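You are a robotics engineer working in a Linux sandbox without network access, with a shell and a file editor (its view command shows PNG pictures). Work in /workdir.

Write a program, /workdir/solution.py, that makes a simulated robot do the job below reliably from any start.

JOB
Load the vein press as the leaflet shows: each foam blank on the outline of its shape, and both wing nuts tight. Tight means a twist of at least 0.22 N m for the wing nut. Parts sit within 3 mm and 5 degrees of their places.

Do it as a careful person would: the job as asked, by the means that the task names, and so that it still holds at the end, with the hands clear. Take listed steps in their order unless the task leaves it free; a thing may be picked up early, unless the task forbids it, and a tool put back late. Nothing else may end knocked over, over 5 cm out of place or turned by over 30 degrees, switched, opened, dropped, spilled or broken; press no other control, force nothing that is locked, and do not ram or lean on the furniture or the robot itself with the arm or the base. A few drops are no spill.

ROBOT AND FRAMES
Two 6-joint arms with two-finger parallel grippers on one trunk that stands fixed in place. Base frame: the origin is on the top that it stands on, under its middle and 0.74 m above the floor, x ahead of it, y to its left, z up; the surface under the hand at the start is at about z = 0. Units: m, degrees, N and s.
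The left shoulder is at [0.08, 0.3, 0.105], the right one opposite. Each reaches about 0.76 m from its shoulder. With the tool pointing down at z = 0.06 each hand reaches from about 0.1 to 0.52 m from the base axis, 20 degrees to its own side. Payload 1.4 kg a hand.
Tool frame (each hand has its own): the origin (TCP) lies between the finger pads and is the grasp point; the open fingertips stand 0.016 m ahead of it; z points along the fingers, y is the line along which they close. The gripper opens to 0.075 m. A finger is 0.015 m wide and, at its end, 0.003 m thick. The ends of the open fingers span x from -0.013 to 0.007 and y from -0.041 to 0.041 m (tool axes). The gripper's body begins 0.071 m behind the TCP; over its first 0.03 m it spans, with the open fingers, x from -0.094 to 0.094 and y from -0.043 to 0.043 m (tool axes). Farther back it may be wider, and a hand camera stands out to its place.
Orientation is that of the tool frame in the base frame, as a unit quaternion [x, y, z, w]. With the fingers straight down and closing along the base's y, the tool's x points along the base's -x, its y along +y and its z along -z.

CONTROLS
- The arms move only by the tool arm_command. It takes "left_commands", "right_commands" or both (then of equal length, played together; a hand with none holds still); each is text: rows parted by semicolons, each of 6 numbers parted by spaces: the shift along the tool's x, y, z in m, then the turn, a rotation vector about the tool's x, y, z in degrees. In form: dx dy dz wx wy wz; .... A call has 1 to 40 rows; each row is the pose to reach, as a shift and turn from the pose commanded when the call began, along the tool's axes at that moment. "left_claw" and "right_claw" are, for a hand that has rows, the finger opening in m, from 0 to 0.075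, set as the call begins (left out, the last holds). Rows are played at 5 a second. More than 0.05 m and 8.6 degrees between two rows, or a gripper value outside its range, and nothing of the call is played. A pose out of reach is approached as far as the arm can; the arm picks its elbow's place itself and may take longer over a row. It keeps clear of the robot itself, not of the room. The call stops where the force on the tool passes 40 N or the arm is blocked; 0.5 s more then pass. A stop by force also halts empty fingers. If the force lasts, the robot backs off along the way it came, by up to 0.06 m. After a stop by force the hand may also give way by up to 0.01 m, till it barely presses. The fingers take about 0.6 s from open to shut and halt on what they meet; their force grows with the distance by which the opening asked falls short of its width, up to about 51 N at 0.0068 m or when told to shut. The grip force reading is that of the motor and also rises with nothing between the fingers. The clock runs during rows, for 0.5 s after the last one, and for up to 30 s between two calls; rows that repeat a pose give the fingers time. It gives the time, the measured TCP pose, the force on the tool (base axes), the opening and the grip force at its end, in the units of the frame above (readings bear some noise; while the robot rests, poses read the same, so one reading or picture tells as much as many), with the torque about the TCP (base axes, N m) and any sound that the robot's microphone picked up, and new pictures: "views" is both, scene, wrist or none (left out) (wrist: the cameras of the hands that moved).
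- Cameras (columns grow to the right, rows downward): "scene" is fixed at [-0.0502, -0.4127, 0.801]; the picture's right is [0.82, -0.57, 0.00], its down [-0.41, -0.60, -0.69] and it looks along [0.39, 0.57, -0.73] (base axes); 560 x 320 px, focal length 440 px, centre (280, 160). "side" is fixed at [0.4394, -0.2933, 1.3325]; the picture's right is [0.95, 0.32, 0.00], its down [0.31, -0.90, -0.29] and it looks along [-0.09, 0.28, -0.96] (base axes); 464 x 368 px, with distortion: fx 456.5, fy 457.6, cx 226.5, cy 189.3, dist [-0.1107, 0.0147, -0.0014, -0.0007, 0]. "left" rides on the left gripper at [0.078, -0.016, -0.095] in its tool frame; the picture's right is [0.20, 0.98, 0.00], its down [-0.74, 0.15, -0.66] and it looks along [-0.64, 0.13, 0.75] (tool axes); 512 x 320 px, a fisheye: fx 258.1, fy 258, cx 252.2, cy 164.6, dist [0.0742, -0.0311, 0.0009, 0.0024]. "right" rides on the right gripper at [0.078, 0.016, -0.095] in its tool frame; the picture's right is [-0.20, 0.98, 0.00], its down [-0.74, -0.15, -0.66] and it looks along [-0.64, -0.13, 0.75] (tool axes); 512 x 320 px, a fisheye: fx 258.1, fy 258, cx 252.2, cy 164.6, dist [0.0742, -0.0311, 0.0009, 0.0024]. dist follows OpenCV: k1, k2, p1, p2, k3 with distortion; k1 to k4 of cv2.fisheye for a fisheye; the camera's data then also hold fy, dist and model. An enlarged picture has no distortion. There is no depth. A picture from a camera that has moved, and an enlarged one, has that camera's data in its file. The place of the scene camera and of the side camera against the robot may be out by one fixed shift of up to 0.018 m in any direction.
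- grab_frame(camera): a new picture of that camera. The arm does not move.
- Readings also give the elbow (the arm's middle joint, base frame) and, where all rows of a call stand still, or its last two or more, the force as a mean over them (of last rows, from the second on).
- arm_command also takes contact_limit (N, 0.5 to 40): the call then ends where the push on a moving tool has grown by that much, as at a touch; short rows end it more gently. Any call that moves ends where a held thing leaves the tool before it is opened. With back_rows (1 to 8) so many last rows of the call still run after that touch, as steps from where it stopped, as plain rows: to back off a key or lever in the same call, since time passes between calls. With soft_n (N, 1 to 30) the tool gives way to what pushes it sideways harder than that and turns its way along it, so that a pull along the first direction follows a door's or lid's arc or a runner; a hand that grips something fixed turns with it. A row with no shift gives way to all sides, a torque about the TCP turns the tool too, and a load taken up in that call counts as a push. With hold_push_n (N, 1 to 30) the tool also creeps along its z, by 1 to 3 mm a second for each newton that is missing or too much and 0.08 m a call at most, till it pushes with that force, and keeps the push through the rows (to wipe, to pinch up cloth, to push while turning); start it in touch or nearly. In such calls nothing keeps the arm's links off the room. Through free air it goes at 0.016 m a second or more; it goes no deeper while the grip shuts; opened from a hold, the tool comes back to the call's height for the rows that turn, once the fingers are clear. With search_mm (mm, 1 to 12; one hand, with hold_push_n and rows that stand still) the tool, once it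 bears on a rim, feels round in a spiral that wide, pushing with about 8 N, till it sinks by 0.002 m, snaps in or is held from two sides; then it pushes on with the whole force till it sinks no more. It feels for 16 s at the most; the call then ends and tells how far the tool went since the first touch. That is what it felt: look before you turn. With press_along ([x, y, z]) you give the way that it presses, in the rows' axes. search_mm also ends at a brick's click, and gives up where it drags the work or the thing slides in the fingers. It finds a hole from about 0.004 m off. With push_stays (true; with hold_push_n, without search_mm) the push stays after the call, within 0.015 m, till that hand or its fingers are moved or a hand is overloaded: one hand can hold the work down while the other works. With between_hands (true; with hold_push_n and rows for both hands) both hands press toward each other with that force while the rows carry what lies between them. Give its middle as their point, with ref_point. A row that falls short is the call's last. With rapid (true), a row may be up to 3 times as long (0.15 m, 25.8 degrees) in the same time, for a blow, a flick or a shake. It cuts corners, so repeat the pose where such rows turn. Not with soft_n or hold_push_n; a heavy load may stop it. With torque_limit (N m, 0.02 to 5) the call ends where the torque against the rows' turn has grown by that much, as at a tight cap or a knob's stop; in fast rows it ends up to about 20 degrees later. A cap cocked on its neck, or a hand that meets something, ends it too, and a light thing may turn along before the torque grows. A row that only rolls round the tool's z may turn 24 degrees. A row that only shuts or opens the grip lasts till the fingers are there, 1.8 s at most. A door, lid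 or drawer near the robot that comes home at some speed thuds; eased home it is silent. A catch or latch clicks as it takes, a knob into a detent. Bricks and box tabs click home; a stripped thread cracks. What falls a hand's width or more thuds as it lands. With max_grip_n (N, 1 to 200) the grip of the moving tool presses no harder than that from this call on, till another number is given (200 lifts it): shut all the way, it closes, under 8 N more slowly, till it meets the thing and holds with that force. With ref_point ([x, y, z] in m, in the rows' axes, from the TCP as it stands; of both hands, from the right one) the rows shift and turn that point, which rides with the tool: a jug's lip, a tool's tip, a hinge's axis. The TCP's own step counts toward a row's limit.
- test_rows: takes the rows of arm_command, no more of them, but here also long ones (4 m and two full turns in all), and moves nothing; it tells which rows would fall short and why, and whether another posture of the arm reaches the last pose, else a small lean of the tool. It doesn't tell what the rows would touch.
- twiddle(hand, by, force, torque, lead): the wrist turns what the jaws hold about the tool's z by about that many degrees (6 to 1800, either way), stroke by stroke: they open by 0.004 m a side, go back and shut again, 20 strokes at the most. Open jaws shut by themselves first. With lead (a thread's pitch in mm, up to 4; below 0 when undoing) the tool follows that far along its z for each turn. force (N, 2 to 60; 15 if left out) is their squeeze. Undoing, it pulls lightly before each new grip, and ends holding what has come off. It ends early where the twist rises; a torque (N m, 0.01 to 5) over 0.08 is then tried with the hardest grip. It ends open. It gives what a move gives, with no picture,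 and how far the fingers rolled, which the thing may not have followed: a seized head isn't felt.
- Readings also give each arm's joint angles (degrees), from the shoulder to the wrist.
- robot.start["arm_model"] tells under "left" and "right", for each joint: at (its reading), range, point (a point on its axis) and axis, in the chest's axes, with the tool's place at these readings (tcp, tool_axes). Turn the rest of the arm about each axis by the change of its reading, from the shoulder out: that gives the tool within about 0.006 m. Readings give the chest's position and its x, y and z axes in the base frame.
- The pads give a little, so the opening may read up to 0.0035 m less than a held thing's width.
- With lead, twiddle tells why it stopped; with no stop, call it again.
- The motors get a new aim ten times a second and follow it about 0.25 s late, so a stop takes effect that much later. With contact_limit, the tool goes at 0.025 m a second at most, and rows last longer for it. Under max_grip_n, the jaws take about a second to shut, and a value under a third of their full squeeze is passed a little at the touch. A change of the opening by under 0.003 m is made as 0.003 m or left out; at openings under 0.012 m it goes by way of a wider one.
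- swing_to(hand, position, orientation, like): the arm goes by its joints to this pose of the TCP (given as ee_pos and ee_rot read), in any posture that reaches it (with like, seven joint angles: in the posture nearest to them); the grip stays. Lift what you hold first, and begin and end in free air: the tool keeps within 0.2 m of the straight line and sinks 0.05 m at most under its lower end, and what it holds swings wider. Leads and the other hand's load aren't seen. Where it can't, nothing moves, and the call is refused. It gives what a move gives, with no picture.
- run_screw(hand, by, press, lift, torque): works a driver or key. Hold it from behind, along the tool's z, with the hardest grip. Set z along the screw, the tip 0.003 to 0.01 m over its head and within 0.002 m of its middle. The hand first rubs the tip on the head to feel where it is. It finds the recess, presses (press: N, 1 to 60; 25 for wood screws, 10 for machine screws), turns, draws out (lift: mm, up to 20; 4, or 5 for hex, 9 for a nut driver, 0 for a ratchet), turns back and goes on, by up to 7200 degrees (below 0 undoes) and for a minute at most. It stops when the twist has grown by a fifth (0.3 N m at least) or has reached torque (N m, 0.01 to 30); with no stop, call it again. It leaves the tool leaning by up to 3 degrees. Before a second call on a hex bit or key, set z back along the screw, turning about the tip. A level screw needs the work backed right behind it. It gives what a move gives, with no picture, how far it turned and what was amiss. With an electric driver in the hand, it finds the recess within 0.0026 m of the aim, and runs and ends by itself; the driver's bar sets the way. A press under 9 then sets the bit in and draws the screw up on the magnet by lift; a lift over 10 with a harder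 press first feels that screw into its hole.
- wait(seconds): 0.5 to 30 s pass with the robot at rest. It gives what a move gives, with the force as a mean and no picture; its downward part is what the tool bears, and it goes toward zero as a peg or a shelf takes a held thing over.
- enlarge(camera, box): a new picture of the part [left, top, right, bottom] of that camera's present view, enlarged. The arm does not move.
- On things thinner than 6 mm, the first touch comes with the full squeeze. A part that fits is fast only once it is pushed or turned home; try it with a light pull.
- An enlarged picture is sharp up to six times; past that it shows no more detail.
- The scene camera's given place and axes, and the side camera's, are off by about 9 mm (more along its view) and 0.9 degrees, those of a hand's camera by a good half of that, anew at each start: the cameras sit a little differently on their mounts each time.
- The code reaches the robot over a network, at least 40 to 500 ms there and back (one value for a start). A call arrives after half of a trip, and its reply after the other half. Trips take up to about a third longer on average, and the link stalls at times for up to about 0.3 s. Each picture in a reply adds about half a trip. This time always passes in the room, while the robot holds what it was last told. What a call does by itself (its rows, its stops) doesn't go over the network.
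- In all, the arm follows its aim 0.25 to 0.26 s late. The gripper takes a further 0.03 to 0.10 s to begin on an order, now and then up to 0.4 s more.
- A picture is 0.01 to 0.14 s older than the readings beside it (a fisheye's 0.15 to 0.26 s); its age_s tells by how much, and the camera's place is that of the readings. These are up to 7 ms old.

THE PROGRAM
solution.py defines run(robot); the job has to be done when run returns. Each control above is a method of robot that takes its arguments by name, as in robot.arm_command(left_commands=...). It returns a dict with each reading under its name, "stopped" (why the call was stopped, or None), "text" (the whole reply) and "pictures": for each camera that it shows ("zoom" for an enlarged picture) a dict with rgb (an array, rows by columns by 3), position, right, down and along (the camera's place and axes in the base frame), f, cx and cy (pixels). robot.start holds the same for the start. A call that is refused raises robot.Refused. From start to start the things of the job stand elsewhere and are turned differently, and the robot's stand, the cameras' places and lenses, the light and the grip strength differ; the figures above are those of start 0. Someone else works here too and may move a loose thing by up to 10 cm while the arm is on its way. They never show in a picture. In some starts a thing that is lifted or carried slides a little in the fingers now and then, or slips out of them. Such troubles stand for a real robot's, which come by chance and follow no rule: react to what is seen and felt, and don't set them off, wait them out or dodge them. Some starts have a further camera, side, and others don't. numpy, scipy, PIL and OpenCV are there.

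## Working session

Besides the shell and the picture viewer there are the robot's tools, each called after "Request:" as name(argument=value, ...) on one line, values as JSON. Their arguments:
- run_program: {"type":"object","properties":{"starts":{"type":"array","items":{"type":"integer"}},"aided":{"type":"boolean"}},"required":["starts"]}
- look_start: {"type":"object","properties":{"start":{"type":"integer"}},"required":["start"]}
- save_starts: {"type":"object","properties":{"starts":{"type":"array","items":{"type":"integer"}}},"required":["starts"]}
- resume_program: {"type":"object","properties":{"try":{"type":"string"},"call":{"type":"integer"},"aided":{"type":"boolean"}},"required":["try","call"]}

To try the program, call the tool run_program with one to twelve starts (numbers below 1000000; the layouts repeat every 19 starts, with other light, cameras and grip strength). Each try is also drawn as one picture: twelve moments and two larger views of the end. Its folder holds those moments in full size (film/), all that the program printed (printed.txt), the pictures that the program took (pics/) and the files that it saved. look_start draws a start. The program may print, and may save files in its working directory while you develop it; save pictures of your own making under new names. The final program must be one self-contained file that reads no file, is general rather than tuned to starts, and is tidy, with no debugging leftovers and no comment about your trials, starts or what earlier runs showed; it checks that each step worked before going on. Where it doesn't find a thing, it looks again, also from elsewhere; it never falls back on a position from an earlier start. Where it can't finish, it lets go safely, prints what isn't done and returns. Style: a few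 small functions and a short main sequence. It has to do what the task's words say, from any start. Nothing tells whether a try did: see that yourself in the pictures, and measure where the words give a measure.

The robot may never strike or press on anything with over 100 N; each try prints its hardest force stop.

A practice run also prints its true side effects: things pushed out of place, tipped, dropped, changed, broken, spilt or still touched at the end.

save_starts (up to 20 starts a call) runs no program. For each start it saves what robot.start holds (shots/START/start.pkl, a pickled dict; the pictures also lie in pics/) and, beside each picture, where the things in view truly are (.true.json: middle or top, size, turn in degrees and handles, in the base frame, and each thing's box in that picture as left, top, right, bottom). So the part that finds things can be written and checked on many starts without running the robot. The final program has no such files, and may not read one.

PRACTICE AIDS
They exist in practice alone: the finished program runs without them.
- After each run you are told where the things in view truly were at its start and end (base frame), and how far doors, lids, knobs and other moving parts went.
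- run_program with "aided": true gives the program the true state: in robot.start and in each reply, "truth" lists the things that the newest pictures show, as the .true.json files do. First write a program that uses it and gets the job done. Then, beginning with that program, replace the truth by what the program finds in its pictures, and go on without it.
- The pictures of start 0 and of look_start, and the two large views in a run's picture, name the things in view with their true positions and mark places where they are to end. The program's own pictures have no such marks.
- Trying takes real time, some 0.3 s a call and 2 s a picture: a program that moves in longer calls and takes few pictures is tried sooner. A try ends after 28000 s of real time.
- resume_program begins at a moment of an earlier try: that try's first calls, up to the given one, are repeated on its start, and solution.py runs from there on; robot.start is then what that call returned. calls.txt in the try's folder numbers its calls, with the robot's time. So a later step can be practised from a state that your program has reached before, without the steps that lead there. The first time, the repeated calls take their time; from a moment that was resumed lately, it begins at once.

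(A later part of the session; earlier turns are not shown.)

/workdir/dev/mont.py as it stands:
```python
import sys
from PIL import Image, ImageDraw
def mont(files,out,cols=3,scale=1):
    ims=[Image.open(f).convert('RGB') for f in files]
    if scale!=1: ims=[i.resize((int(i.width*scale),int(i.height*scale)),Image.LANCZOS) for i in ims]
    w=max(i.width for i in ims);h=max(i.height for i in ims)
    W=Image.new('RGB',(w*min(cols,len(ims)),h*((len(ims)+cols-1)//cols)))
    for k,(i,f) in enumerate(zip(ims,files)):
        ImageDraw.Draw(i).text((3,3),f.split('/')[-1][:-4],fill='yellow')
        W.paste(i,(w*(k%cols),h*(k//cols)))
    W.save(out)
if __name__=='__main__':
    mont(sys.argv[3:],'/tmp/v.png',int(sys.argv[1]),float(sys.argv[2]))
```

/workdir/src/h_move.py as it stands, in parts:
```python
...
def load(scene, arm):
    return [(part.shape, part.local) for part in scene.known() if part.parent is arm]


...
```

View /tmp/v.png

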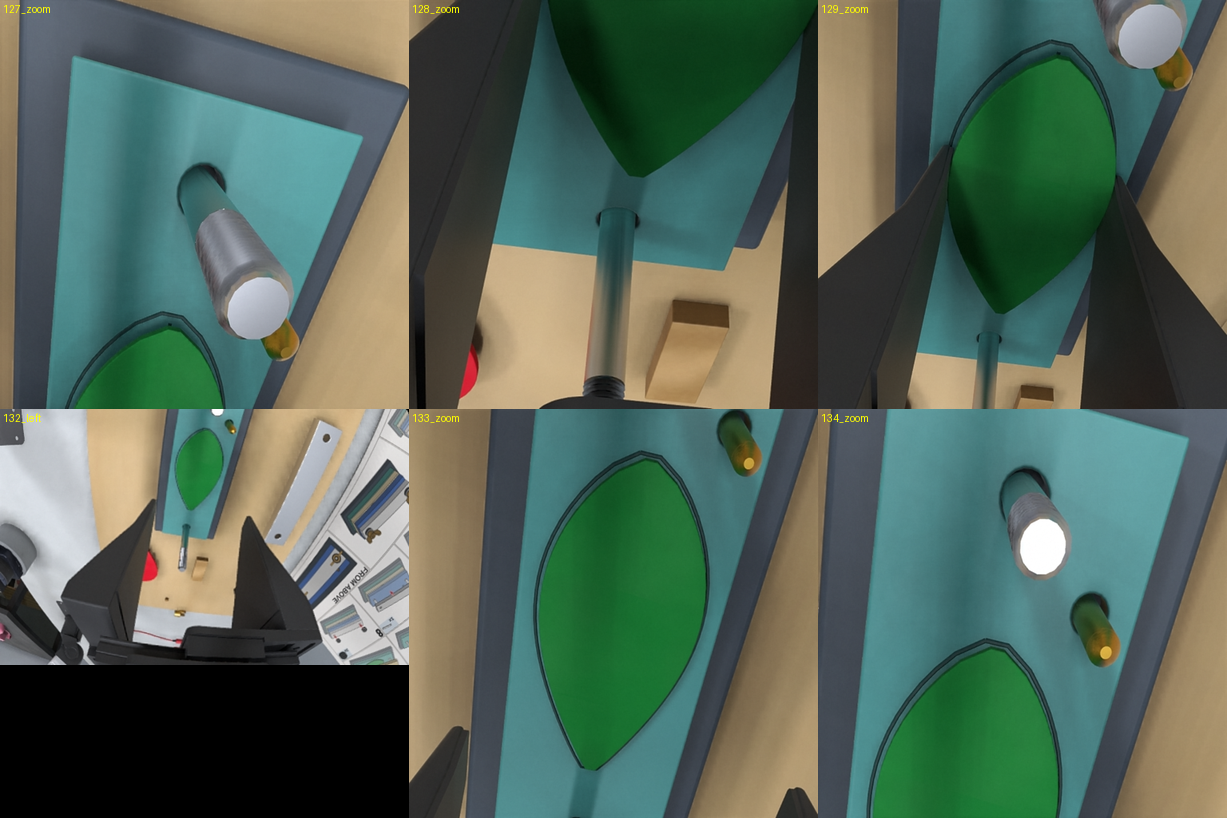

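Request:
run_program(starts=[63,64,65,66,67,68,69])

```text
start 63: the program ran to its end; ended at 1584 s after 862 calls; force stops 0; side effects: none; picture: runs/055_start63/film.png
truly, at the start (base frame, m): press base middle [0.28, 0.2, 0.056], turned -90.0 degrees; teal mould middle [0.305, 0.415, 0.016], turned -90.0 degrees; foam leaf blank middle [0.313, 0.029, 0.019], turned -90.0 degrees; cream mould middle [0.4, 0.415, 0.016], turned -90.0 degrees; foam petal blank middle [0.225, 0.03, 0.019], turned -90.0 degrees; blue mould middle [0.163, 0.475, 0.016], turned -170.0 degrees; clamp bar middle [0.375, 0.231, 0.016], turned -90.0 degrees; thick washer middle [0.42, 0.26, 0.014], turned 117.0 degrees; thick washer middle [0.424, 0.158, 0.014], turned -61.0 degrees; wing nut middle [0.154, 0.123, 0.018], turned 40.0 degrees; wing nut middle [0.163, 0.189, 0.018], turned 88.0 degrees; red plug middle [0.326, -0.309, 0.007], turned -90.0 degrees; vein press leaflet middle [0.557, 0.226, 0.133], turned -89.0 degrees; press work board middle [0.3, 0.2, 0.009], turned -90.0 degrees; red plug middle [0.326, -0.381, 0.007], turned -90.0 degrees; red lead middle [0.217, -0.345, 0.003]
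truly, at the end (base frame, m): press base middle [0.28, 0.2, 0.056], turned -91.0 degrees; teal mould middle [0.28, 0.2, 0.03], turned -90.0 degrees; foam leaf blank middle [0.278, 0.199, 0.038], turned -90.0 degrees; cream mould middle [0.279, 0.201, 0.046], turned -90.0 degrees; foam petal blank middle [0.279, 0.2, 0.055], turned -90.0 degrees; blue mould middle [0.28, 0.201, 0.063], turned -91.0 degrees; clamp bar middle [0.28, 0.201, 0.077], turned -91.0 degrees; thick washer middle [0.281, 0.271, 0.089], turned 94.0 degrees; thick washer middle [0.279, 0.131, 0.089], turned -100.0 degrees; wing nut middle [0.281, 0.27, 0.105], turned -159.0 degrees; wing nut middle [0.279, 0.13, 0.105], turned -13.0 degrees; red lead middle [0.217, -0.345, 0.003]; red plug middle [0.326, -0.381, 0.007], turned -90.0 degrees; red plug middle [0.326, -0.309, 0.007], turned -90.0 degrees; white plug middle [0.326, -0.458, 0.007], turned -90.0 degrees; press work board middle [0.3, 0.2, 0.009], turned -90.0 degrees
The press is loaded and both wing nuts are tight.

start 64: the program ran to its end; ended at 1603 s after 791 calls; force stops 0; side effects: none; picture: runs/055_start64/film.png
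truly, at the start (base frame, m): press base middle [0.28, 0.15, 0.056], turned -90.0 degrees; teal mould middle [0.305, 0.365, 0.016], turned -90.0 degrees; foam leaf blank middle [0.313, -0.021, 0.019], turned -90.0 degrees; cream mould middle [0.4, 0.365, 0.016], turned -90.0 degrees; foam petal blank middle [0.225, -0.02, 0.019], turned -90.0 degrees; blue mould middle [0.172, 0.175, 0.016], turned 76.0 degrees; clamp bar middle [0.37, 0.17, 0.016], turned -90.0 degrees; thick washer middle [0.428, 0.106, 0.014], turned -95.0 degrees; thick washer middle [0.4, 0.035, 0.014], turned -66.0 degrees; wing nut middle [0.389, -0.188, 0.012], turned 180.0 degrees; wing nut middle [0.373, -0.123, 0.018], turned 156.0 degrees; red plug middle [0.326, -0.359, 0.007], turned -90.0 degrees; vein press leaflet middle [0.567, 0.191, 0.133], turned -90.0 degrees; press work board middle [0.3, 0.15, 0.009], turned -90.0 degrees; red plug middle [0.326, -0.431, 0.007], turned -90.0 degrees; red lead middle [0.217, -0.395, 0.003]
truly, at the end (base frame, m): press base middle [0.28, 0.15, 0.056], turned -91.0 degrees; teal mould middle [0.28, 0.149, 0.03], turned -91.0 degrees; foam leaf blank middle [0.278, 0.147, 0.038], turned -91.0 degrees; cream mould middle [0.279, 0.149, 0.047], turned -91.0 degrees; foam petal blank middle [0.28, 0.149, 0.055], turned -90.0 degrees; blue mould middle [0.279, 0.15, 0.063], turned -91.0 degrees; clamp bar middle [0.28, 0.149, 0.077], turned -90.0 degrees; thick washer middle [0.279, 0.08, 0.089], turned -147.0 degrees; thick washer middle [0.28, 0.22, 0.088], turned -60.0 degrees; wing nut middle [0.279, 0.08, 0.106], turned -54.0 degrees; wing nut middle [0.281, 0.22, 0.105], turned 82.0 degrees; red lead middle [0.217, -0.395, 0.003];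 red plug middle [0.326, -0.359, 0.007], turned -90.0 degrees; red plug middle [0.326, -0.431, 0.007], turned -90.0 degrees; white plug middle [0.326, -0.508, 0.007], turned -90.0 degrees; press work board middle [0.3, 0.15, 0.009], turned -90.0 degrees
The press is loaded and both wing nuts are tight.

start 65: the program ran to its end; ended at 1911 s after 817 calls; force stops 1, the hardest at 40 N; side effects: none; picture: runs/055_start65/film.png
truly, at the start (base frame, m): press base middle [0.28, 0.2, 0.056], turned -90.0 degrees; teal mould middle [0.305, 0.415, 0.016], turned -90.0 degrees; foam leaf blank middle [0.313, 0.029, 0.019], turned -90.0 degrees; cream mould middle [0.4, 0.415, 0.016], turned -90.0 degrees; foam petal blank middle [0.225, 0.03, 0.019], turned -90.0 degrees; blue mould middle [0.184, 0.405, 0.016], turned -117.0 degrees; clamp bar middle [0.405, 0.2, 0.016], turned -90.0 degrees; thick washer middle [0.356, 0.121, 0.014], turned -45.0 degrees; thick washer middle [0.351, 0.166, 0.014], turned -70.0 degrees; wing nut middle [0.399, -0.091, 0.018], turned 109.0 degrees; wing nut middle [0.317, -0.083, 0.018], turned 120.0 degrees; red plug middle [0.326, -0.309, 0.007], turned -90.0 degrees; vein press leaflet middle [0.561, 0.227, 0.133], turned -90.0 degrees; press work board middle [0.3, 0.2, 0.009], turned -90.0 degrees; red plug middle [0.326, -0.381, 0.007], turned -90.0 degrees; red lead middle [0.217, -0.345, 0.003]
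truly, at the end (base frame, m): press base middle [0.28, 0.2, 0.056], turned -91.0 degrees; teal mould middle [0.28, 0.2, 0.03], turned -90.0 degrees; foam leaf blank middle [0.278, 0.199, 0.038], turned -90.0 degrees; cream mould middle [0.28, 0.201, 0.047], turned -91.0 degrees; foam petal blank middle [0.281, 0.2, 0.055], turned -91.0 degrees; blue mould middle [0.28, 0.2, 0.063], turned -91.0 degrees; clamp bar middle [0.28, 0.201, 0.077], turned -91.0 degrees; thick washer middle [0.281, 0.27, 0.089], turned -135.0 degrees; thick washer middle [0.28, 0.13, 0.088], turned -164.0 degrees; wing nut middle [0.279, 0.13, 0.105], turned -79.0 degrees; wing nut middle [0.28, 0.27, 0.105], turned -56.0 degrees; red lead middle [0.217, -0.345, 0.003]; red plug middle [0.326, -0.381, 0.007], turned -90.0 degrees; red plug middle [0.326, -0.309, 0.007], turned -90.0 degrees; white plug middle [0.326, -0.458, 0.007], turned -90.0 degrees; press work board middle [0.3, 0.2, 0.009], turned -90.0 degrees
The press is loaded and both wing nuts are tight.

start 66: the program ran to its end; ended at 2042 s after 953 calls; force stops 0; side effects: none; picture: runs/055_start66/film.png
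truly, at the start (base frame, m): press base middle [0.33, 0.1, 0.056], turned -90.0 degrees; teal mould middle [0.355, 0.315, 0.016], turned -90.0 degrees; foam leaf blank middle [0.363, -0.071, 0.019], turned -90.0 degrees; cream mould middle [0.45, 0.315, 0.016], turned -90.0 degrees; foam petal blank middle [0.275, -0.07, 0.019], turned -90.0 degrees; blue mould middle [0.191, 0.184, 0.015], turned -65.0 degrees; clamp bar middle [0.455, 0.1, 0.016], turned -90.0 degrees; thick washer middle [0.402, 0.054, 0.014], turned 15.0 degrees; thick washer middle [0.477, -0.088, 0.014], turned 1.0 degrees; wing nut middle [0.189, -0.176, 0.008], turned 15.0 degrees; wing nut middle [0.435, -0.178, 0.018], turned 145.0 degrees; red plug middle [0.376, -0.409, 0.007], turned -90.0 degrees; red plug middle [0.376, -0.481, 0.007], turned -90.0 degrees; press work board middle [0.35, 0.1, 0.009], turned -90.0 degrees; red lead middle [0.267, -0.445, 0.003]; vein press leaflet middle [0.611, 0.101, 0.133], turned -88.0 degrees
truly, at the end (base frame, m): press base middle [0.33, 0.101, 0.056], turned -90.0 degrees; teal mould middle [0.33, 0.101, 0.03], turned -90.0 degrees; foam leaf blank middle [0.328, 0.101, 0.038], turned -91.0 degrees; cream mould middle [0.33, 0.1, 0.047], turned -91.0 degrees; foam petal blank middle [0.331, 0.101, 0.055], turned -90.0 degrees; blue mould middle [0.331, 0.101, 0.063], turned -91.0 degrees; clamp bar middle [0.33, 0.101, 0.077], turned -90.0 degrees; thick washer middle [0.331, 0.171, 0.089], turned -79.0 degrees; thick washer middle [0.33, 0.031, 0.089], turned 40.0 degrees; wing nut middle [0.33, 0.031, 0.105], turned -40.0 degrees; wing nut middle [0.331, 0.171, 0.105], turned 56.0 degrees; red lead middle [0.267, -0.445, 0.003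]; red plug middle [0.376, -0.409, 0.007], turned -90.0 degrees; red plug middle [0.376, -0.481, 0.007], turned -90.0 degrees; white plug middle [0.376, -0.558, 0.007], turned -90.0 degrees; press work board middle [0.35, 0.101, 0.009], turned -90.0 degrees
The press is loaded and both wing nuts are tight.

start 67: the program ran to its end; ended at 1873 s after 863 calls; force stops 0; side effects: none; picture: runs/055_start67/film.png
truly, at the start (base frame, m): press base middle [0.33, 0.1, 0.056], turned -90.0 degrees; teal mould middle [0.355, 0.315, 0.016], turned -90.0 degrees; foam leaf blank middle [0.363, -0.071, 0.019], turned -90.0 degrees; cream mould middle [0.45, 0.315, 0.016], turned -90.0 degrees; foam petal blank middle [0.275, -0.07, 0.019], turned -90.0 degrees; blue mould middle [0.214, 0.302, 0.016], turned 130.0 degrees; clamp bar middle [0.455, 0.1, 0.016], turned -90.0 degrees; thick washer middle [0.447, -0.025, 0.014], turned -10.0 degrees; thick washer middle [0.453, -0.102, 0.014], turned -169.0 degrees; wing nut middle [0.471, -0.19, 0.018], turned -147.0 degrees; wing nut middle [0.225, 0.035, 0.018], turned 170.0 degrees; red plug middle [0.376, -0.409, 0.007], turned -90.0 degrees; red plug middle [0.376, -0.481, 0.007], turned -90.0 degrees; red lead middle [0.267, -0.445, 0.003]; press work board middle [0.35, 0.1, 0.009], turned -90.0 degrees; vein press leaflet middle [0.613, 0.104, 0.133], turned -90.0 degrees
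truly, at the end (base frame, m): press base middle [0.33, 0.1, 0.056], turned -90.0 degrees; teal mould middle [0.331, 0.101, 0.03], turned -91.0 degrees; foam leaf blank middle [0.329, 0.099, 0.038], turned -91.0 degrees; cream mould middle [0.33, 0.1, 0.047], turned -91.0 degrees; foam petal blank middle [0.33, 0.101, 0.055], turned -90.0 degrees; blue mould middle [0.331, 0.1, 0.063], turned -91.0 degrees; clamp bar middle [0.331, 0.1, 0.077], turned -90.0 degrees; thick washer middle [0.332, 0.171, 0.089], turned -14.0 degrees; thick washer middle [0.331, 0.03, 0.088], turned -160.0 degrees; wing nut middle [0.331, 0.17, 0.105], turned 84.0 degrees; wing nut middle [0.33, 0.03, 0.105], turned -68.0 degrees; red lead middle [0.267, -0.445, 0.003]; red plug middle [0.376, -0.409, 0.007], turned -90.0 degrees; red plug middle [0.376, -0.481, 0.007], turned -90.0 degrees; white plug middle [0.376, -0.558, 0.007], turned -90.0 degrees; press work board middle [0.35, 0.1, 0.009], turned -90.0 degrees
The press is loaded and both wing nuts are tight.

start 68: the program ran to its end; ended at 1956 s after 905 calls; force stops 0; side effects: none; picture: runs/055_start68/film.png
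truly, at the start (base frame, m): press base middle [0.33, 0.1, 0.056], turned -90.0 degrees; teal mould middle [0.355, 0.315, 0.016], turned -90.0 degrees; foam leaf blank middle [0.363, -0.071, 0.019], turned -90.0 degrees; cream mould middle [0.45, 0.315, 0.016], turned -90.0 degrees; foam petal blank middle [0.275, -0.07, 0.019], turned -90.0 degrees; blue mould middle [0.206, 0.128, 0.016], turned 101.0 degrees; clamp bar middle [0.455, 0.1, 0.016], turned -90.0 degrees; thick washer middle [0.423, -0.02, 0.014], turned 11.0 degrees; thick washer middle [0.406, 0.057, 0.014], turned -54.0 degrees; wing nut middle [0.454, -0.174, 0.018], turned 33.0 degrees; wing nut middle [0.248, 0.005, 0.018], turned -173.0 degrees; red plug middle [0.376, -0.409, 0.007], turned -90.0 degrees; red plug middle [0.376, -0.481, 0.007], turned -90.0 degrees; press work board middle [0.35, 0.1, 0.009], turned -90.0 degrees; red lead middle [0.267, -0.445, 0.003]; white plug middle [0.376, -0.558, 0.007], turned -90.0 degrees
truly, at the end (base frame, m): press base middle [0.33, 0.101, 0.056], turned -91.0 degrees; teal mould middle [0.33, 0.101, 0.03], turned -91.0 degrees; foam leaf blank middle [0.327, 0.102, 0.038], turned -90.0 degrees; cream mould middle [0.33, 0.1, 0.046], turned -91.0 degrees; foam petal blank middle [0.329, 0.1, 0.055], turned -91.0 degrees; blue mould middle [0.33, 0.101, 0.063], turned -91.0 degrees; clamp bar middle [0.33, 0.101, 0.077], turned -91.0 degrees; thick washer middle [0.329, 0.031, 0.089], turned -2.0 degrees; thick washer middle [0.331, 0.171, 0.088], turned -140.0 degrees; wing nut middle [0.331, 0.171, 0.105], turned 133.0 degrees; wing nut middle [0.329, 0.031, 0.105], turned 18.0 degrees; red lead middle [0.267, -0.445, 0.003]; red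 plug middle [0.376, -0.409, 0.007], turned -90.0 degrees; red plug middle [0.376, -0.481, 0.007], turned -90.0 degrees; white plug middle [0.376, -0.558, 0.007], turned -90.0 degrees; press work board middle [0.35, 0.1, 0.009], turned -90.0 degrees
The press is loaded and both wing nuts are tight.

start 69: the program ran to its end; ended at 1816 s after 857 calls; force stops 0; side effects: none; picture: runs/055_start69/film.png
truly, at the start (base frame, m): press base middle [0.33, 0.25, 0.056], turned -90.0 degrees; teal mould middle [0.355, 0.465, 0.016], turned -90.0 degrees; foam leaf blank middle [0.363, 0.079, 0.019], turned -90.0 degrees; cream mould middle [0.45, 0.465, 0.016], turned -90.0 degrees; foam petal blank middle [0.275, 0.08, 0.019], turned -90.0 degrees; blue mould middle [0.221, 0.49, 0.016], turned 102.0 degrees; clamp bar middle [0.426, 0.254, 0.016], turned -102.0 degrees; thick washer middle [0.414, 0.124, 0.014], turned 108.0 degrees; thick washer middle [0.452, 0.128, 0.014], turned -6.0 degrees; wing nut middle [0.187, -0.049, 0.008], turned -30.0 degrees; wing nut middle [0.256, -0.037, 0.017], turned 109.0 degrees; red plug middle [0.376, -0.259, 0.007], turned -90.0 degrees; red plug middle [0.376, -0.331, 0.007], turned -90.0 degrees; press work board middle [0.35, 0.25, 0.009], turned -90.0 degrees; white plug middle [0.376, -0.408, 0.007], turned -90.0 degrees; red lead middle [0.267, -0.295, 0.003]
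truly, at the end (base frame, m): press base middle [0.33, 0.25, 0.056], turned -91.0 degrees; teal mould middle [0.329, 0.249, 0.03], turned -91.0 degrees; foam leaf blank middle [0.329, 0.248, 0.038], turned -91.0 degrees; cream mould middle [0.33, 0.25, 0.047], turned -91.0 degrees; foam petal blank middle [0.33, 0.249, 0.055], turned -91.0 degrees; blue mould middle [0.33, 0.25, 0.063], turned -91.0 degrees; clamp bar middle [0.33, 0.25, 0.077], turned -91.0 degrees; thick washer middle [0.331, 0.32, 0.089], turned 10.0 degrees; thick washer middle [0.33, 0.18, 0.088], turned -14.0 degrees; wing nut middle [0.33, 0.32, 0.105], turned -178.0 degrees; wing nut middle [0.329, 0.18, 0.105], turned -68.0 degrees; red lead middle [0.267, -0.295, 0.003]; white plug middle [0.376, -0.408, 0.007], turned -90.0 degrees; red plug middle [0.376, -0.331, 0.007], turned -90.0 degrees; red plug middle [0.376, -0.259, 0.007], turned -90.0 degrees; press work board middle [0.35, 0.25, 0.009], turned -90.0 degrees
The press is loaded and both wing nuts are tight.
```

```bash
cd /workdir && grep -v -E "s (arm_command|enlarge|grab_frame|swing_to)$" runs/055_start65/calls.txt | head; cat runs/055_start65/printed.txt; cat dev/harness.py; cat dev/res.sh dev/s.sh dev/f.sh
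```

```text
The press is loaded and both wing nuts are tight.
"""Dev harness: loads src, records calls, saves overlays, compares with the truth."""
import gzip,glob,pickle,time,os,traceback,sys
for _f in sorted(glob.glob('/workdir/src/[a-z]_*.py')): exec(compile(open(_f).read(),_f,'exec'))
np.set_printoptions(precision=1,suppress=True,linewidth=170)
from PIL import Image
LOG=open('log.txt','w',buffering=1)
NT=[0]
def say(*a):
    print(*a,file=LOG)
    if a[0] is not None and isinstance(a[0],str) and a[0]=='TROUBLE':
        NT[0]+=1
        if NT[0]>12: raise RuntimeError('too many troubles')
_init=Scene.__init__
def init(self,robot):
    _init(self,robot); robot.parts=self.parts
Scene.__init__=init
class Rec:
    def __init__(s,robot): s.r=robot;s.start=robot.start;s.Refused=robot.Refused;s.n=0;s.parts=[];s.fresh=[];s.truth={};s.t=0;s.log=[];s.note(robot.start)
    def note(s,o):
        s.t=o.get('t',s.t)
        if o.get('truth'):
            s.fresh=o['truth']; held=[p.name.split()[0] for p in getattr(s,'parts',[]) if isinstance(p.parent,Arm)]
            for t in s.fresh:
                if 'yaw' not in t: continue
                L=s.truth.setdefault(t['name'],[]); c=np.array(t['centre'])
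                d=[norm(c-x) for x in L]
                if L and min(d)<.004: continue
                if s.n>40 and L and not any(h in t['name'] for h in held) and 'plug' not in t['name']: say('MOVED #%d'%s.n,t['name'],L[int(np.argmin(d))]*1e3,'->',c*1e3,t['yaw'],t['tilt'])
                L.append(c)
            g=lambda k:next((t for t in s.fresh if k in t['name']),None)
            for a,b in (('leaf blank','teal mould'),('petal blank','cream mould')):
                if g(a) and g(b) and abs(g(a)['centre'][2]-g(b)['centre'][2]-.0085)<.0016 and norm(np.subtract(g(a)['centre'],g(b)['centre']))<.02:
                    k=(g(a)['centre'],g(b)['centre'])
                    if s.__dict__.get(a)!=k: s.__dict__[a]=k; say('BLANK #%d'%s.n,a,np.array(k[0])*1e3,np.array(k[1])*1e3,'own',(turn('z',-g(b)['yaw']*DEG)[:3,:3]@np.subtract(*k))[:2]*1e3,g(a)['yaw']-g(b)['yaw'])
    def __getattr__(s,n):
        if n.startswith('__'): raise AttributeError(n)
        def f(**kw):
            o=getattr(s.r,n)(**kw); s.n+=1; s.note(o)
            if o.get('stopped') or n in('twiddle',): say('  #',s.n,n,o.get('stopped'),o['text'][:300].replace('\n',' | ') if n=='twiddle' else '')
            for k in o:
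                if 'out of reach' in k: say('  #',s.n,k[:200],str(o[k])[:300])
                if 'sound' in k or 'heard' in k: say('  #',s.n,k,o[k])
            return o
        return f
def overlay(pic,items,scale=1,gamma=1):
    im=cv2.resize((255*(pic.rgb/255)**gamma).astype(np.uint8),None,fx=scale,fy=scale,interpolation=cv2.INTER_CUBIC)
    for shape,T,others in items:
        e,o=visible_edges(pic,shape,T,others)
        if len(e):
            for (x,y),k in zip((pic.project(carry(T,e[:,0]))+.5)*scale-.5,o): cv2.circle(im,(int(x*8),int(y*8)),6,(0,255,255) if k else (255,0,255),-1,cv2.LINE_AA,3)
    return im
def Ttruth(t,part):
    T=turn('z',t['yaw']*DEG); T[:3,3]=t['centre']; return T@shift(*-part.shape.middle)
UNITS=np.r_[[DEG]*3,[MM]*3]
FRAME=[np.eye(4)]
def truth_of(R,p):
    c=carry(inv(FRAME[0])@p.T,p.shape.middle)
    ts=[t for t in getattr(R,'fresh',[]) if p.name.split()[-1 if p.name in('press base','board') else 0] in t['name'] and 'leaflet' not in t['name'] and 'yaw' in t]
    return min(ts,key=lambda t:norm(t['centre']-c)) if ts else None
def err(R,p):
    t=truth_of(R,p)
    if t is None: return None
    if p.shape is BASE and abs((math.degrees(math.atan2(p.T[1,0],p.T[0,0]))-t['yaw']+180)%360-180)<10: FRAME[0]=p.T@inv(Ttruth(t,p))
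    T=inv(FRAME[0])@p.T
    d=(carry(T,p.shape.middle+([.001,-.002,0] if p.shape is LEAF else np.zeros(3)))-t['centre'])*1e3
    m=360 if p.shape in KEYED+BLANKS else 180
    return np.r_[d,(math.degrees(math.atan2(T[1,0],T[0,0]))-t['yaw']+m/2)%m-m/2]
def report(scene,part,goal):
    """true place of the held part against the base, and the believed one"""
    R=scene.arms[0].robot; arm=part.parent
    if not R.fresh: return
    R.grab_frame(camera=arm.hand)
    tb,tp=truth_of(R,scene.base),truth_of(R,part)
    rel=inv(scene.base.T)@part.T
    bel=np.r_[carry(rel,part.shape.middle+([.001,-.002,0] if part.shape is LEAF else np.zeros(3)))*1e3,math.degrees(math.atan2(rel[1,0],rel[0,0])),math.degrees(math.acos(min(1,rel[2,2])))]
    tr=None if not(tb and tp) else np.r_[carry(inv(Ttruth(tb,scene.base)),tp['centre'])*1e3,(tp['yaw']-tb['yaw']+180)%360-180,tp['tilt']]
    say('   #%d REPORT'%R.n,part.name,'believed',bel,'true',tr)
_fit_shape=fit_shape; LASTFIT=[None]
def fit_shape(*a):
    LASTFIT[0]=a; return _fit_shape(*a)
_stock=Scene.take_stock
def take_stock(self,shots):
    R=self.arms[0].robot
    if isinstance(R,Rec):
        lean=lambda r:{k:v for k,v in r.items() if k!='pictures'}
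        pickle.dump((R.start,[(a.hand,lean(r),p) for a,r,p in shots],[a.camera.local for a in self.arms]),open('shots.pkl','wb'))
    _stock(self,shots)
Scene.take_stock=take_stock
_track=Scene.track
def track(self,arm,picture,thing,guess=None,enough=.6):
    before=inv(arm.camera.T)@thing.T
    q=_track(self,arm,picture,thing,guess,enough)
    if q is not None and thing.name!='finger' and getattr(self,'verbose',True):
        R=arm.robot; d=twist_of(inv(before)@inv(arm.camera.T)@thing.T)
        if picture.bend is None or (q<.6 and thing is not self.board) or norm(d[3:])>.004:
            say('   #%d %s %s %s q%.2f moved'%(R.n,arm.hand[0],'wide' if picture.bend is not None else 'zoom',thing.name,q),np.r_[d[:3]/DEG,d[3:]/MM],'err',err(R,thing))
    if getattr(self,'verbose',True) and thing.name!='finger' and (picture.bend is None or not os.path.exists('ov/%04d.jpg'%arm.robot.n)):
        os.makedirs('ov',exist_ok=True)
        if picture.bend is None and q is not None and q<.6:
            with gzip.open('ov/fit%04d%s.pkl.gz'%(arm.robot.n,thing.name[:3]),'wb',1) as f: pickle.dump(LASTFIT[0],f)
        Image.fromarray(overlay(picture,[(p.outline or p.shape,inv(arm.camera.T)@p.T,self.hiders(arm,p)+[(o.shape,inv(arm.camera.T)@o.T,0) for o in self.known() if o.parent is p]) for p in self.known()])).save('ov/%04d.jpg'%arm.robot.n,quality=92)
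    return q
Scene.track=track
def dump(scene,name):
    R=scene.arms[0].robot
    for a in scene.arms: a.robot=None
    shapes={id(v):k for k,v in globals().items() if isinstance(v,Shape)}; shapes.update({id(f):('FINGERS',i) for i,f in enumerate(FINGERS)})
    shapes.update({id(globals()[k]):k for k in 'TAN SLATE TEAL CREAM BLUE SILVER STEEL GREEN RED BLACK GOLD'.split()})
    if hasattr(scene,'goal'): scene.goal=tuple(scene.goal)
    class P(pickle.Pickler):
        def persistent_id(s,o): return shapes.get(id(o))
    with open('%s.pkl'%name,'wb') as f: P(f).dump((R.n,scene))
    for a in scene.arms: a.robot=R
    say('== checkpoint',name,'call',R.n,'t',R.t)
def restore(R,path):
    class U(pickle.Unpickler):
        def persistent_load(s,k): return FINGERS[k[1]] if isinstance(k,tuple) else globals()[k]
    R.n,scene=U(open(path,'rb')).load()
    for a in scene.arms: a.robot=R
    R.parts=scene.parts
    for p in scene.parts: p.__dict__.setdefault('tried',[])
    if hasattr(scene,'goal'): scene.goal=Goal(*scene.goal)
    return scene
def stock(scene):
    R=scene.arms[0].robot
    say('offsets',[a.errors[:6]/DEG for a in scene.arms])
    for p in [scene.board]+scene.parts: say('  ',p.name,None if p.local is None else (np.round(p.T[:3,3]*1e3),round(math.degrees(math.atan2(p.T[1,0],p.T[0,0]))),round(float(p.keyed),1),err(R,p)))
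def nuts(R): say('      nuts',[(t['centre'],t['yaw'],t['tilt'],t['foot_top_z']) for t in getattr(R,'fresh',[]) if 'nut' in t['name']])
main=run
def full(robot):
    R=Rec(robot); t0=time.time()
    try: main(R)
    except Exception: say(traceback.format_exc()); print('CRASH',traceback.format_exc().splitlines()[-1])
    say('END calls',R.n,'t',R.t,'real',round(time.time()-t0))

def resume(path,todo):
    def go(robot):
        R=Rec(robot); t0=time.time()
        try:
            scene=restore(R,path); todo(scene)
        except Exception: say(traceback.format_exc()); print('CRASH',traceback.format_exc().splitlines()[-1])
        say('END calls',R.n,'t',R.t,'real',round(time.time()-t0))
    return go
def finish(scene):
    """the rest of the job, from whatever is on the press"""
    real=bring
    def skip(scene,part,goals):
        if part.parent is not scene.base: real(scene,part,goals)
    globals()['bring']=skip
    try:
        stack(scene); clamp(scene); print('done')
    except Trouble as e: print('Not done',e)
    leave(scene)
#!/bin/bash
# usage: res.sh RUN CHECKPOINT
printf "import sys; sys.path.insert(0,'/workdir/dev')\nfrom harness import *\nrun=resume('/workdir/runs/$1/$2.pkl',finish)\n" > /workdir/solution.py
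grep "checkpoint $2 " /workdir/runs/$1/log.txt
#!/bin/bash
/workdir/dev/sum.sh $1 | sed 's/<#[0-9]* wing nut [^>]*113.\] -> [^>]*>//g; s/<#[0-9]* wing nut [^>]*109.\] -> [^>]*>//g; s/<#[0-9]* foam [a-z]* blank [^>]*[45][39].\] -> [^>]*>//g; s/arm_command stopped in row [0-9]* ([a-z]* hand): //g; s/; the commanded.*$//; s/{[0-9]* the torque grew[^}]*}//g; s/stopped in row [0-9]* ([a-z]* hand): //; s/{\([0-9]*\) the held thing[^}]*}/{\1 left}/g; s/The press is loaded and both wing nuts are tight/OK/' | grep -v '^ *$' | cut -c1-500
f () 
{ 
    awk -v a="$2" -v b="$3" '{ if (match($0,/#[ ]?[0-9]+/)) {n=substr($0,RSTART+1,RLENGTH-1)+0} if (n>=a && n<=b) print }' runs/$1/log.txt | grep -v "settle\|checkpoint" | cut -c1-150
}
```

View /workdir/runs/055_start65/film.png

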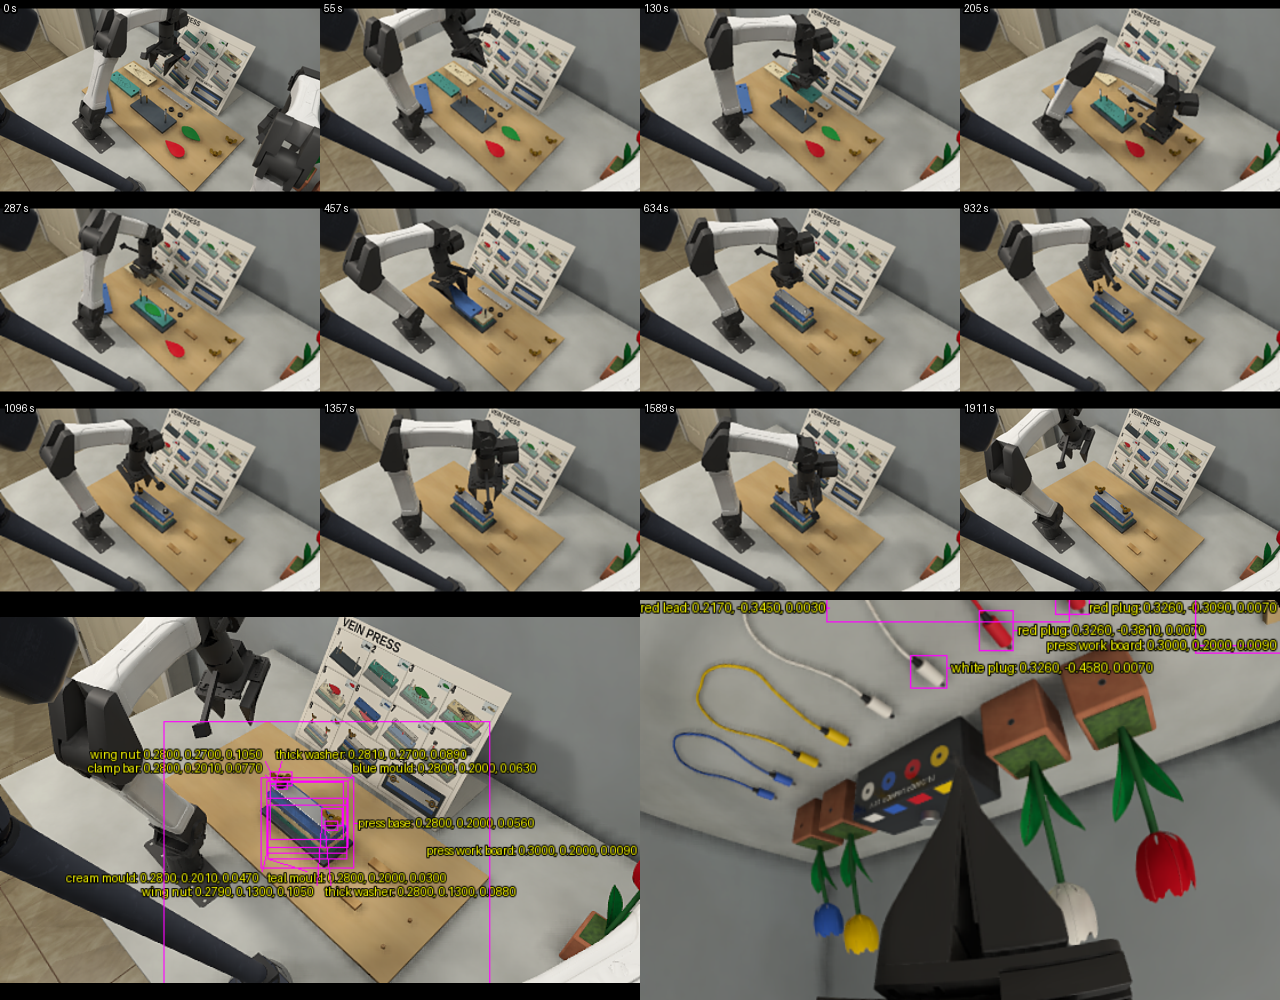

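```bash
cd /workdir && for r in runs/054_* runs/055_*; do echo $r $(grep swing_to $r/calls.txt | awk '{print $1":"$2}'); done
```

```text
runs/054_start57 1:1.4 2:3.0 185:424.9 884:1982.1
runs/054_start58 1:1.4 2:2.8 179:378.9
runs/054_start59 1:1.4 2:2.9 165:353.4
runs/054_start60 1:1.4 2:2.9
runs/054_start61 1:1.5 2:3.3
runs/054_start62 1:1.3 2:2.7 167:312.4
runs/055_start63 1:1.3 2:2.6 161:317.8 841:1556.9
runs/055_start64 1:1.4 2:2.7 769:1571.0
runs/055_start65 1:1.5 2:3.1 4:6.2 5:8.0
runs/055_start66 1:1.4 2:2.9 169:381.3
runs/055_start67 1:1.4 2:3.0 194:423.3
runs/055_start68 1:1.4 2:3.0 173:393.8 884:1923.1
runs/055_start69 1:1.4 2:2.9 165:359.9 836:1778.8
```

```bash
cd /workdir && head -12 runs/055_start65/calls.txt && cat > solution.py <<'EOF'
def run(robot):
    print(robot.start["text"][:1500])
    for c in ("scene","right"):
        robot.grab_frame(camera=c)
EOF
```

```text
1 1.5 s swing_to
2 3.1 s swing_to
3 5.1 s arm_command
4 6.2 s swing_to
5 8.0 s swing_to
6 11.4 s arm_command
7 11.8 s grab_frame
8 14.2 s arm_command
9 14.7 s grab_frame
10 17.6 s arm_command
11 18.1 s enlarge
12 20.8 s arm_command
```

Request:
resume_program(try="055_start65", call=3, aided=true)

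```text
start 65: the program ran to its end; ended at 7 s after 2 calls; force stops 1, the hardest at 40 N; side effects: none; picture: runs/056_start65/film.png
truly, at the start (base frame, m): press base middle [0.28, 0.2, 0.056], turned -90.0 degrees; teal mould middle [0.305, 0.415, 0.016], turned -90.0 degrees; foam leaf blank middle [0.313, 0.029, 0.019], turned -90.0 degrees; cream mould middle [0.4, 0.415, 0.016], turned -90.0 degrees; foam petal blank middle [0.225, 0.03, 0.019], turned -90.0 degrees; blue mould middle [0.184, 0.405, 0.016], turned -117.0 degrees; clamp bar middle [0.405, 0.2, 0.016], turned -90.0 degrees; thick washer middle [0.356, 0.121, 0.014], turned -45.0 degrees; thick washer middle [0.351, 0.166, 0.014], turned -70.0 degrees; wing nut middle [0.399, -0.091, 0.018], turned 109.0 degrees; wing nut middle [0.317, -0.083, 0.018], turned 120.0 degrees; red plug middle [0.326, -0.309, 0.007], turned -90.0 degrees; vein press leaflet middle [0.561, 0.227, 0.133], turned -90.0 degrees; press work board middle [0.3, 0.2, 0.009], turned -90.0 degrees; red plug middle [0.326, -0.381, 0.007], turned -90.0 degrees; red lead middle [0.217, -0.345, 0.003]
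truly, at the end (base frame, m): press base middle [0.28, 0.2, 0.056], turned -90.0 degrees; teal mould middle [0.305, 0.415, 0.016], turned -90.0 degrees; foam leaf blank middle [0.313, 0.029, 0.019], turned -90.0 degrees; cream mould middle [0.4, 0.415, 0.016], turned -90.0 degrees; foam petal blank middle [0.225, 0.03, 0.019], turned -90.0 degrees; blue mould middle [0.184, 0.405, 0.016], turned -117.0 degrees; clamp bar middle [0.405, 0.2, 0.016], turned -90.0 degrees; thick washer middle [0.356, 0.121, 0.014], turned -45.0 degrees; thick washer middle [0.351, 0.166, 0.014], turned -70.0 degrees; wing nut middle [0.399, -0.091, 0.018], turned 109.0 degrees; wing nut middle [0.317, -0.083, 0.018], turned 120.0 degrees; press work board middle [0.3, 0.2, 0.009], turned -90.0 degrees; red plug middle [0.326, -0.309, 0.007], turned -90.0 degrees; red plug middle [0.326, -0.381, 0.007], turned -90.0 degrees; red lead middle [0.217, -0.345, 0.003]; vein press leaflet middle [0.561, 0.227, 0.133], turned -90.0 degrees
t: 5.1
left_ee_pos: [0.2595, 0.3775, 0.1994]
left_ee_rot: [-0.205, 0.957, 0.042, 0.204]
left_ft_force: [0.2, -0.3, -0.3]
left_ft_torque: [0.03, 0.02, -0.02]
left_grip_width: 0.075
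left_grasp_force: 0.1
left_joint angles: [-20.9, -22.3, 0.0, 105.7, 72.6, 91.2, 3.0]
left_elbow: [-0.0152, 0.271, 0.349]
right_ee_pos: [0.3953, -0.0918, 0.1479]
right_ee_rot: [-0.22, 0.953, 0.21, -0.012]
right_ft_force: [-5.9, -1.2, -3.0]
right_ft_torque: [-0.05, -0.04, -0.02]
right_grip_width: 0.0
right_grasp_force: 37.6
right_joint angles: [22.3, 36.5, 0.0, 53.7, 87.1, 65.9, -3.1]
right_elbow: [0.2239, -0.233, 0.3171]
right hand out of reach, approached as far as the arm can: row 5 (row 5: joint 4 at its end (1 is at the shoulder); short by 0.012 m and 2.0 degrees)
right joints allow a turn about the tool's z of: [120.0, -120.0]
chest position: [-0.0, 0.0001, 0.105]
chest axes: [[1.0, 0.0, 0.0], [0.0, 1.0, 0.0], [0.0, 0.0, 1.0]]
stops so far: 1, the hardest at 40 N
```

```bash
cd /workdir && cat > solution.py <<'EOF'
def run(robot):
    print(robot.start["text"][:1500])
    print(robot.start["stopped"])
    for c in ("scene","right"):
        robot.grab_frame(camera=c)
EOF
python3 dev/mont.py 2 1 runs/055_start65/pics/000_scene.png runs/055_start65/pics/000_right.png
```

```text
(no output)
```

Request:
resume_program(try="055_start65", call=2, aided=true)

```text
start 65: the program ran to its end; ended at 5 s after 2 calls; force stops 1, the hardest at 40 N; side effects: none; picture: runs/057_start65/film.png
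truly, at the start (base frame, m): press base middle [0.28, 0.2, 0.056], turned -90.0 degrees; teal mould middle [0.305, 0.415, 0.016], turned -90.0 degrees; foam leaf blank middle [0.313, 0.029, 0.019], turned -90.0 degrees; cream mould middle [0.4, 0.415, 0.016], turned -90.0 degrees; foam petal blank middle [0.225, 0.03, 0.019], turned -90.0 degrees; blue mould middle [0.184, 0.405, 0.016], turned -117.0 degrees; clamp bar middle [0.405, 0.2, 0.016], turned -90.0 degrees; thick washer middle [0.356, 0.121, 0.014], turned -45.0 degrees; thick washer middle [0.351, 0.166, 0.014], turned -70.0 degrees; wing nut middle [0.399, -0.091, 0.018], turned 109.0 degrees; wing nut middle [0.317, -0.083, 0.018], turned 120.0 degrees; red plug middle [0.326, -0.309, 0.007], turned -90.0 degrees; vein press leaflet middle [0.561, 0.227, 0.133], turned -90.0 degrees; press work board middle [0.3, 0.2, 0.009], turned -90.0 degrees; red plug middle [0.326, -0.381, 0.007], turned -90.0 degrees; red lead middle [0.217, -0.345, 0.003]
truly, at the end (base frame, m): press base middle [0.28, 0.2, 0.056], turned -90.0 degrees; teal mould middle [0.305, 0.415, 0.016], turned -90.0 degrees; foam leaf blank middle [0.313, 0.029, 0.019], turned -90.0 degrees; cream mould middle [0.4, 0.415, 0.016], turned -90.0 degrees; foam petal blank middle [0.225, 0.03, 0.019], turned -90.0 degrees; blue mould middle [0.184, 0.405, 0.016], turned -117.0 degrees; clamp bar middle [0.405, 0.2, 0.016], turned -90.0 degrees; thick washer middle [0.356, 0.121, 0.014], turned -45.0 degrees; thick washer middle [0.351, 0.166, 0.014], turned -70.0 degrees; wing nut middle [0.399, -0.091, 0.018], turned 109.0 degrees; wing nut middle [0.317, -0.083, 0.018], turned 120.0 degrees; red plug middle [0.326, -0.309,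 0.007], turned -90.0 degrees; red plug middle [0.326, -0.381, 0.007], turned -90.0 degrees; red lead middle [0.217, -0.345, 0.003]; white plug middle [0.326, -0.458, 0.007], turned -90.0 degrees; press work board middle [0.3, 0.2, 0.009], turned -90.0 degrees
t: 3.1
left_ee_pos: [0.2594, 0.3775, 0.1995]
left_ee_rot: [-0.205, 0.957, 0.042, 0.204]
left_ft_force: [0.8, -0.9, -0.2]
left_ft_torque: [0.04, 0.01, 0.01]
left_grip_width: 0.075
left_grasp_force: 0.1
left_joint angles: [-21.0, -22.3, 0.0, 105.7, 72.6, 91.1, 3.0]
left_elbow: [-0.0152, 0.271, 0.349]
right_ee_pos: [0.3637, -0.2553, 0.1581]
right_ee_rot: [0.001, 0.994, 0.077, 0.082]
right_ft_force: [-5.1, -0.1, -1.5]
right_ft_torque: [0.05, -0.18, -0.09]
right_grip_width: 0.075
right_grasp_force: 0.1
right_joint angles: [3.4, 8.3, 0.0, 87.8, 74.0, 81.8, 4.2]
right_elbow: [0.1179, -0.297, 0.3661]
chest position: [-0.0, 0.0001, 0.105]
chest axes: [[1.0, -0.0001, 0.0], [0.0001, 1.0, 0.0], [0.0, 0.0, 1.0]]
stops so far: 1, the hardest at 40 N
stopped (right hand): the force on the tool passed its limit at 40 N (the readings are from after the stop); the commanded pose is now the measured one
stopped (right hand): the force on the tool passed its limit at 40 N (the readings are from after the stop); the commanded pose is now the measured one
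```

View /tmp/v.png

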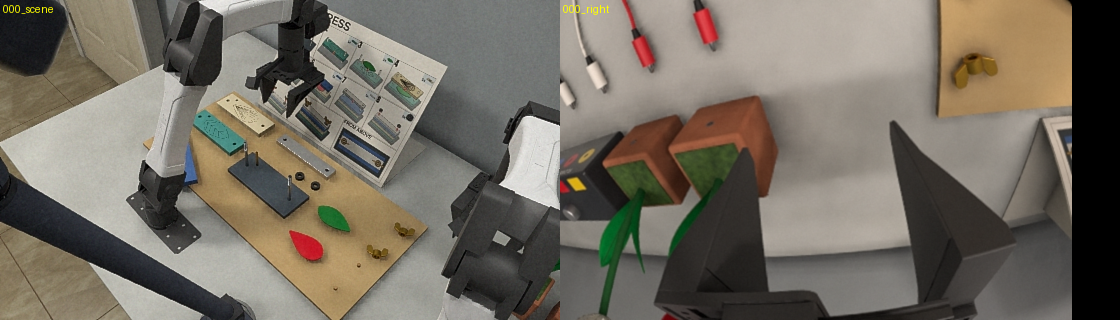

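```bash
cd /workdir && ls runs/057_start65 runs/057_start65/pics runs/057_start65/film; python3 - <<'EOF'
import json,glob
for r in sorted(glob.glob('/workdir/runs/05[45]_*')):
    d=json.load(open(r+'/pics/000_right.json')); print(r[-7:],[round(x,3) for x in d['position']])
EOF
```

```text
runs/057_start65:
calls.txt
film
film.png
pics
printed.txt
solution.py

runs/057_start65/film:
00_0s.png
01_0s.png
02_0s.png
03_3s.png
04_3s.png
05_3s.png
06_3s.png
07_3s.png
08_3s.png
09_5s.png
10_5s.png
11_5s.png

runs/057_start65/pics:
003_scene.json
003_scene.png
004_right.json
004_right.png
start57 [0.324, -0.28, 0.216]
start58 [0.323, -0.279, 0.218]
start59 [0.322, -0.279, 0.219]
start60 [0.312, -0.205, 0.217]
start61 [0.319, -0.28, 0.223]
start62 [0.32, -0.28, 0.225]
start63 [0.309, -0.205, 0.223]
start64 [0.313, -0.205, 0.218]
start65 [0.311, -0.205, 0.222]
start66 [0.322, -0.279, 0.217]
start67 [0.323, -0.28, 0.217]
start68 [0.324, -0.28, 0.216]
start69 [0.319, -0.282, 0.222]
```

View /workdir/runs/057_start65/film.png

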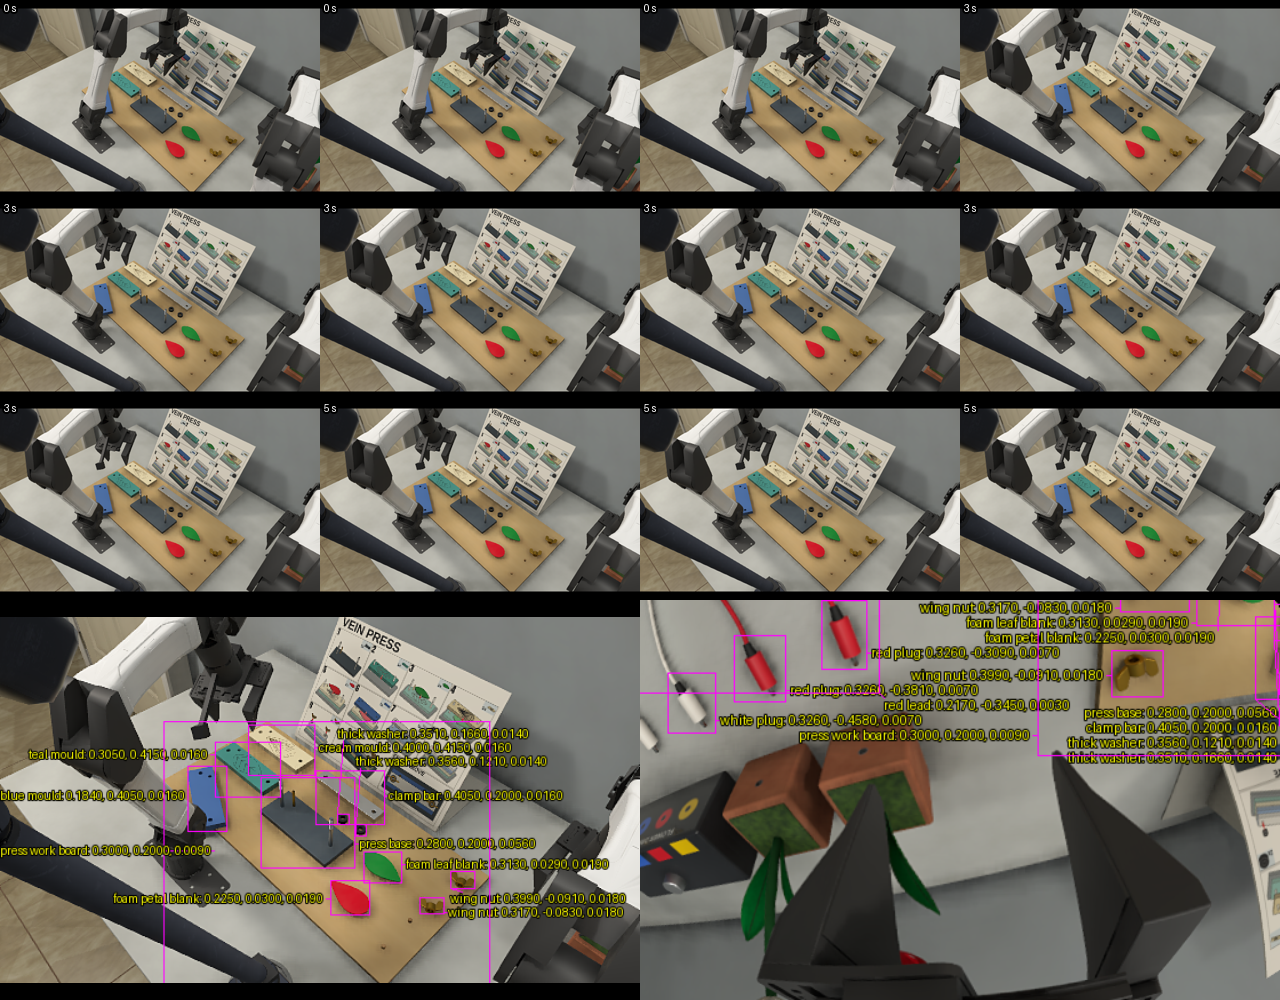

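```bash
cd /workdir && ls runs/055_start6[345]/pics/*right.png | head -30; python3 dev/mont.py 3 0.8 $(ls runs/055_start65/pics/*right.png | head -5) $(ls runs/055_start63/pics/*right.png | head -4)
```

```text
runs/055_start63/pics/000_right.png
runs/055_start63/pics/005_right.png
runs/055_start63/pics/008_right.png
runs/055_start63/pics/015_right.png
runs/055_start63/pics/018_right.png
runs/055_start63/pics/534_right.png
runs/055_start63/pics/548_right.png
runs/055_start63/pics/557_right.png
runs/055_start64/pics/000_right.png
runs/055_start64/pics/005_right.png
runs/055_start64/pics/008_right.png
runs/055_start64/pics/016_right.png
runs/055_start64/pics/019_right.png
runs/055_start64/pics/382_right.png
runs/055_start64/pics/398_right.png
runs/055_start64/pics/420_right.png
runs/055_start65/pics/000_right.png
runs/055_start65/pics/009_right.png
runs/055_start65/pics/011_right.png
runs/055_start65/pics/019_right.png
runs/055_start65/pics/022_right.png
```

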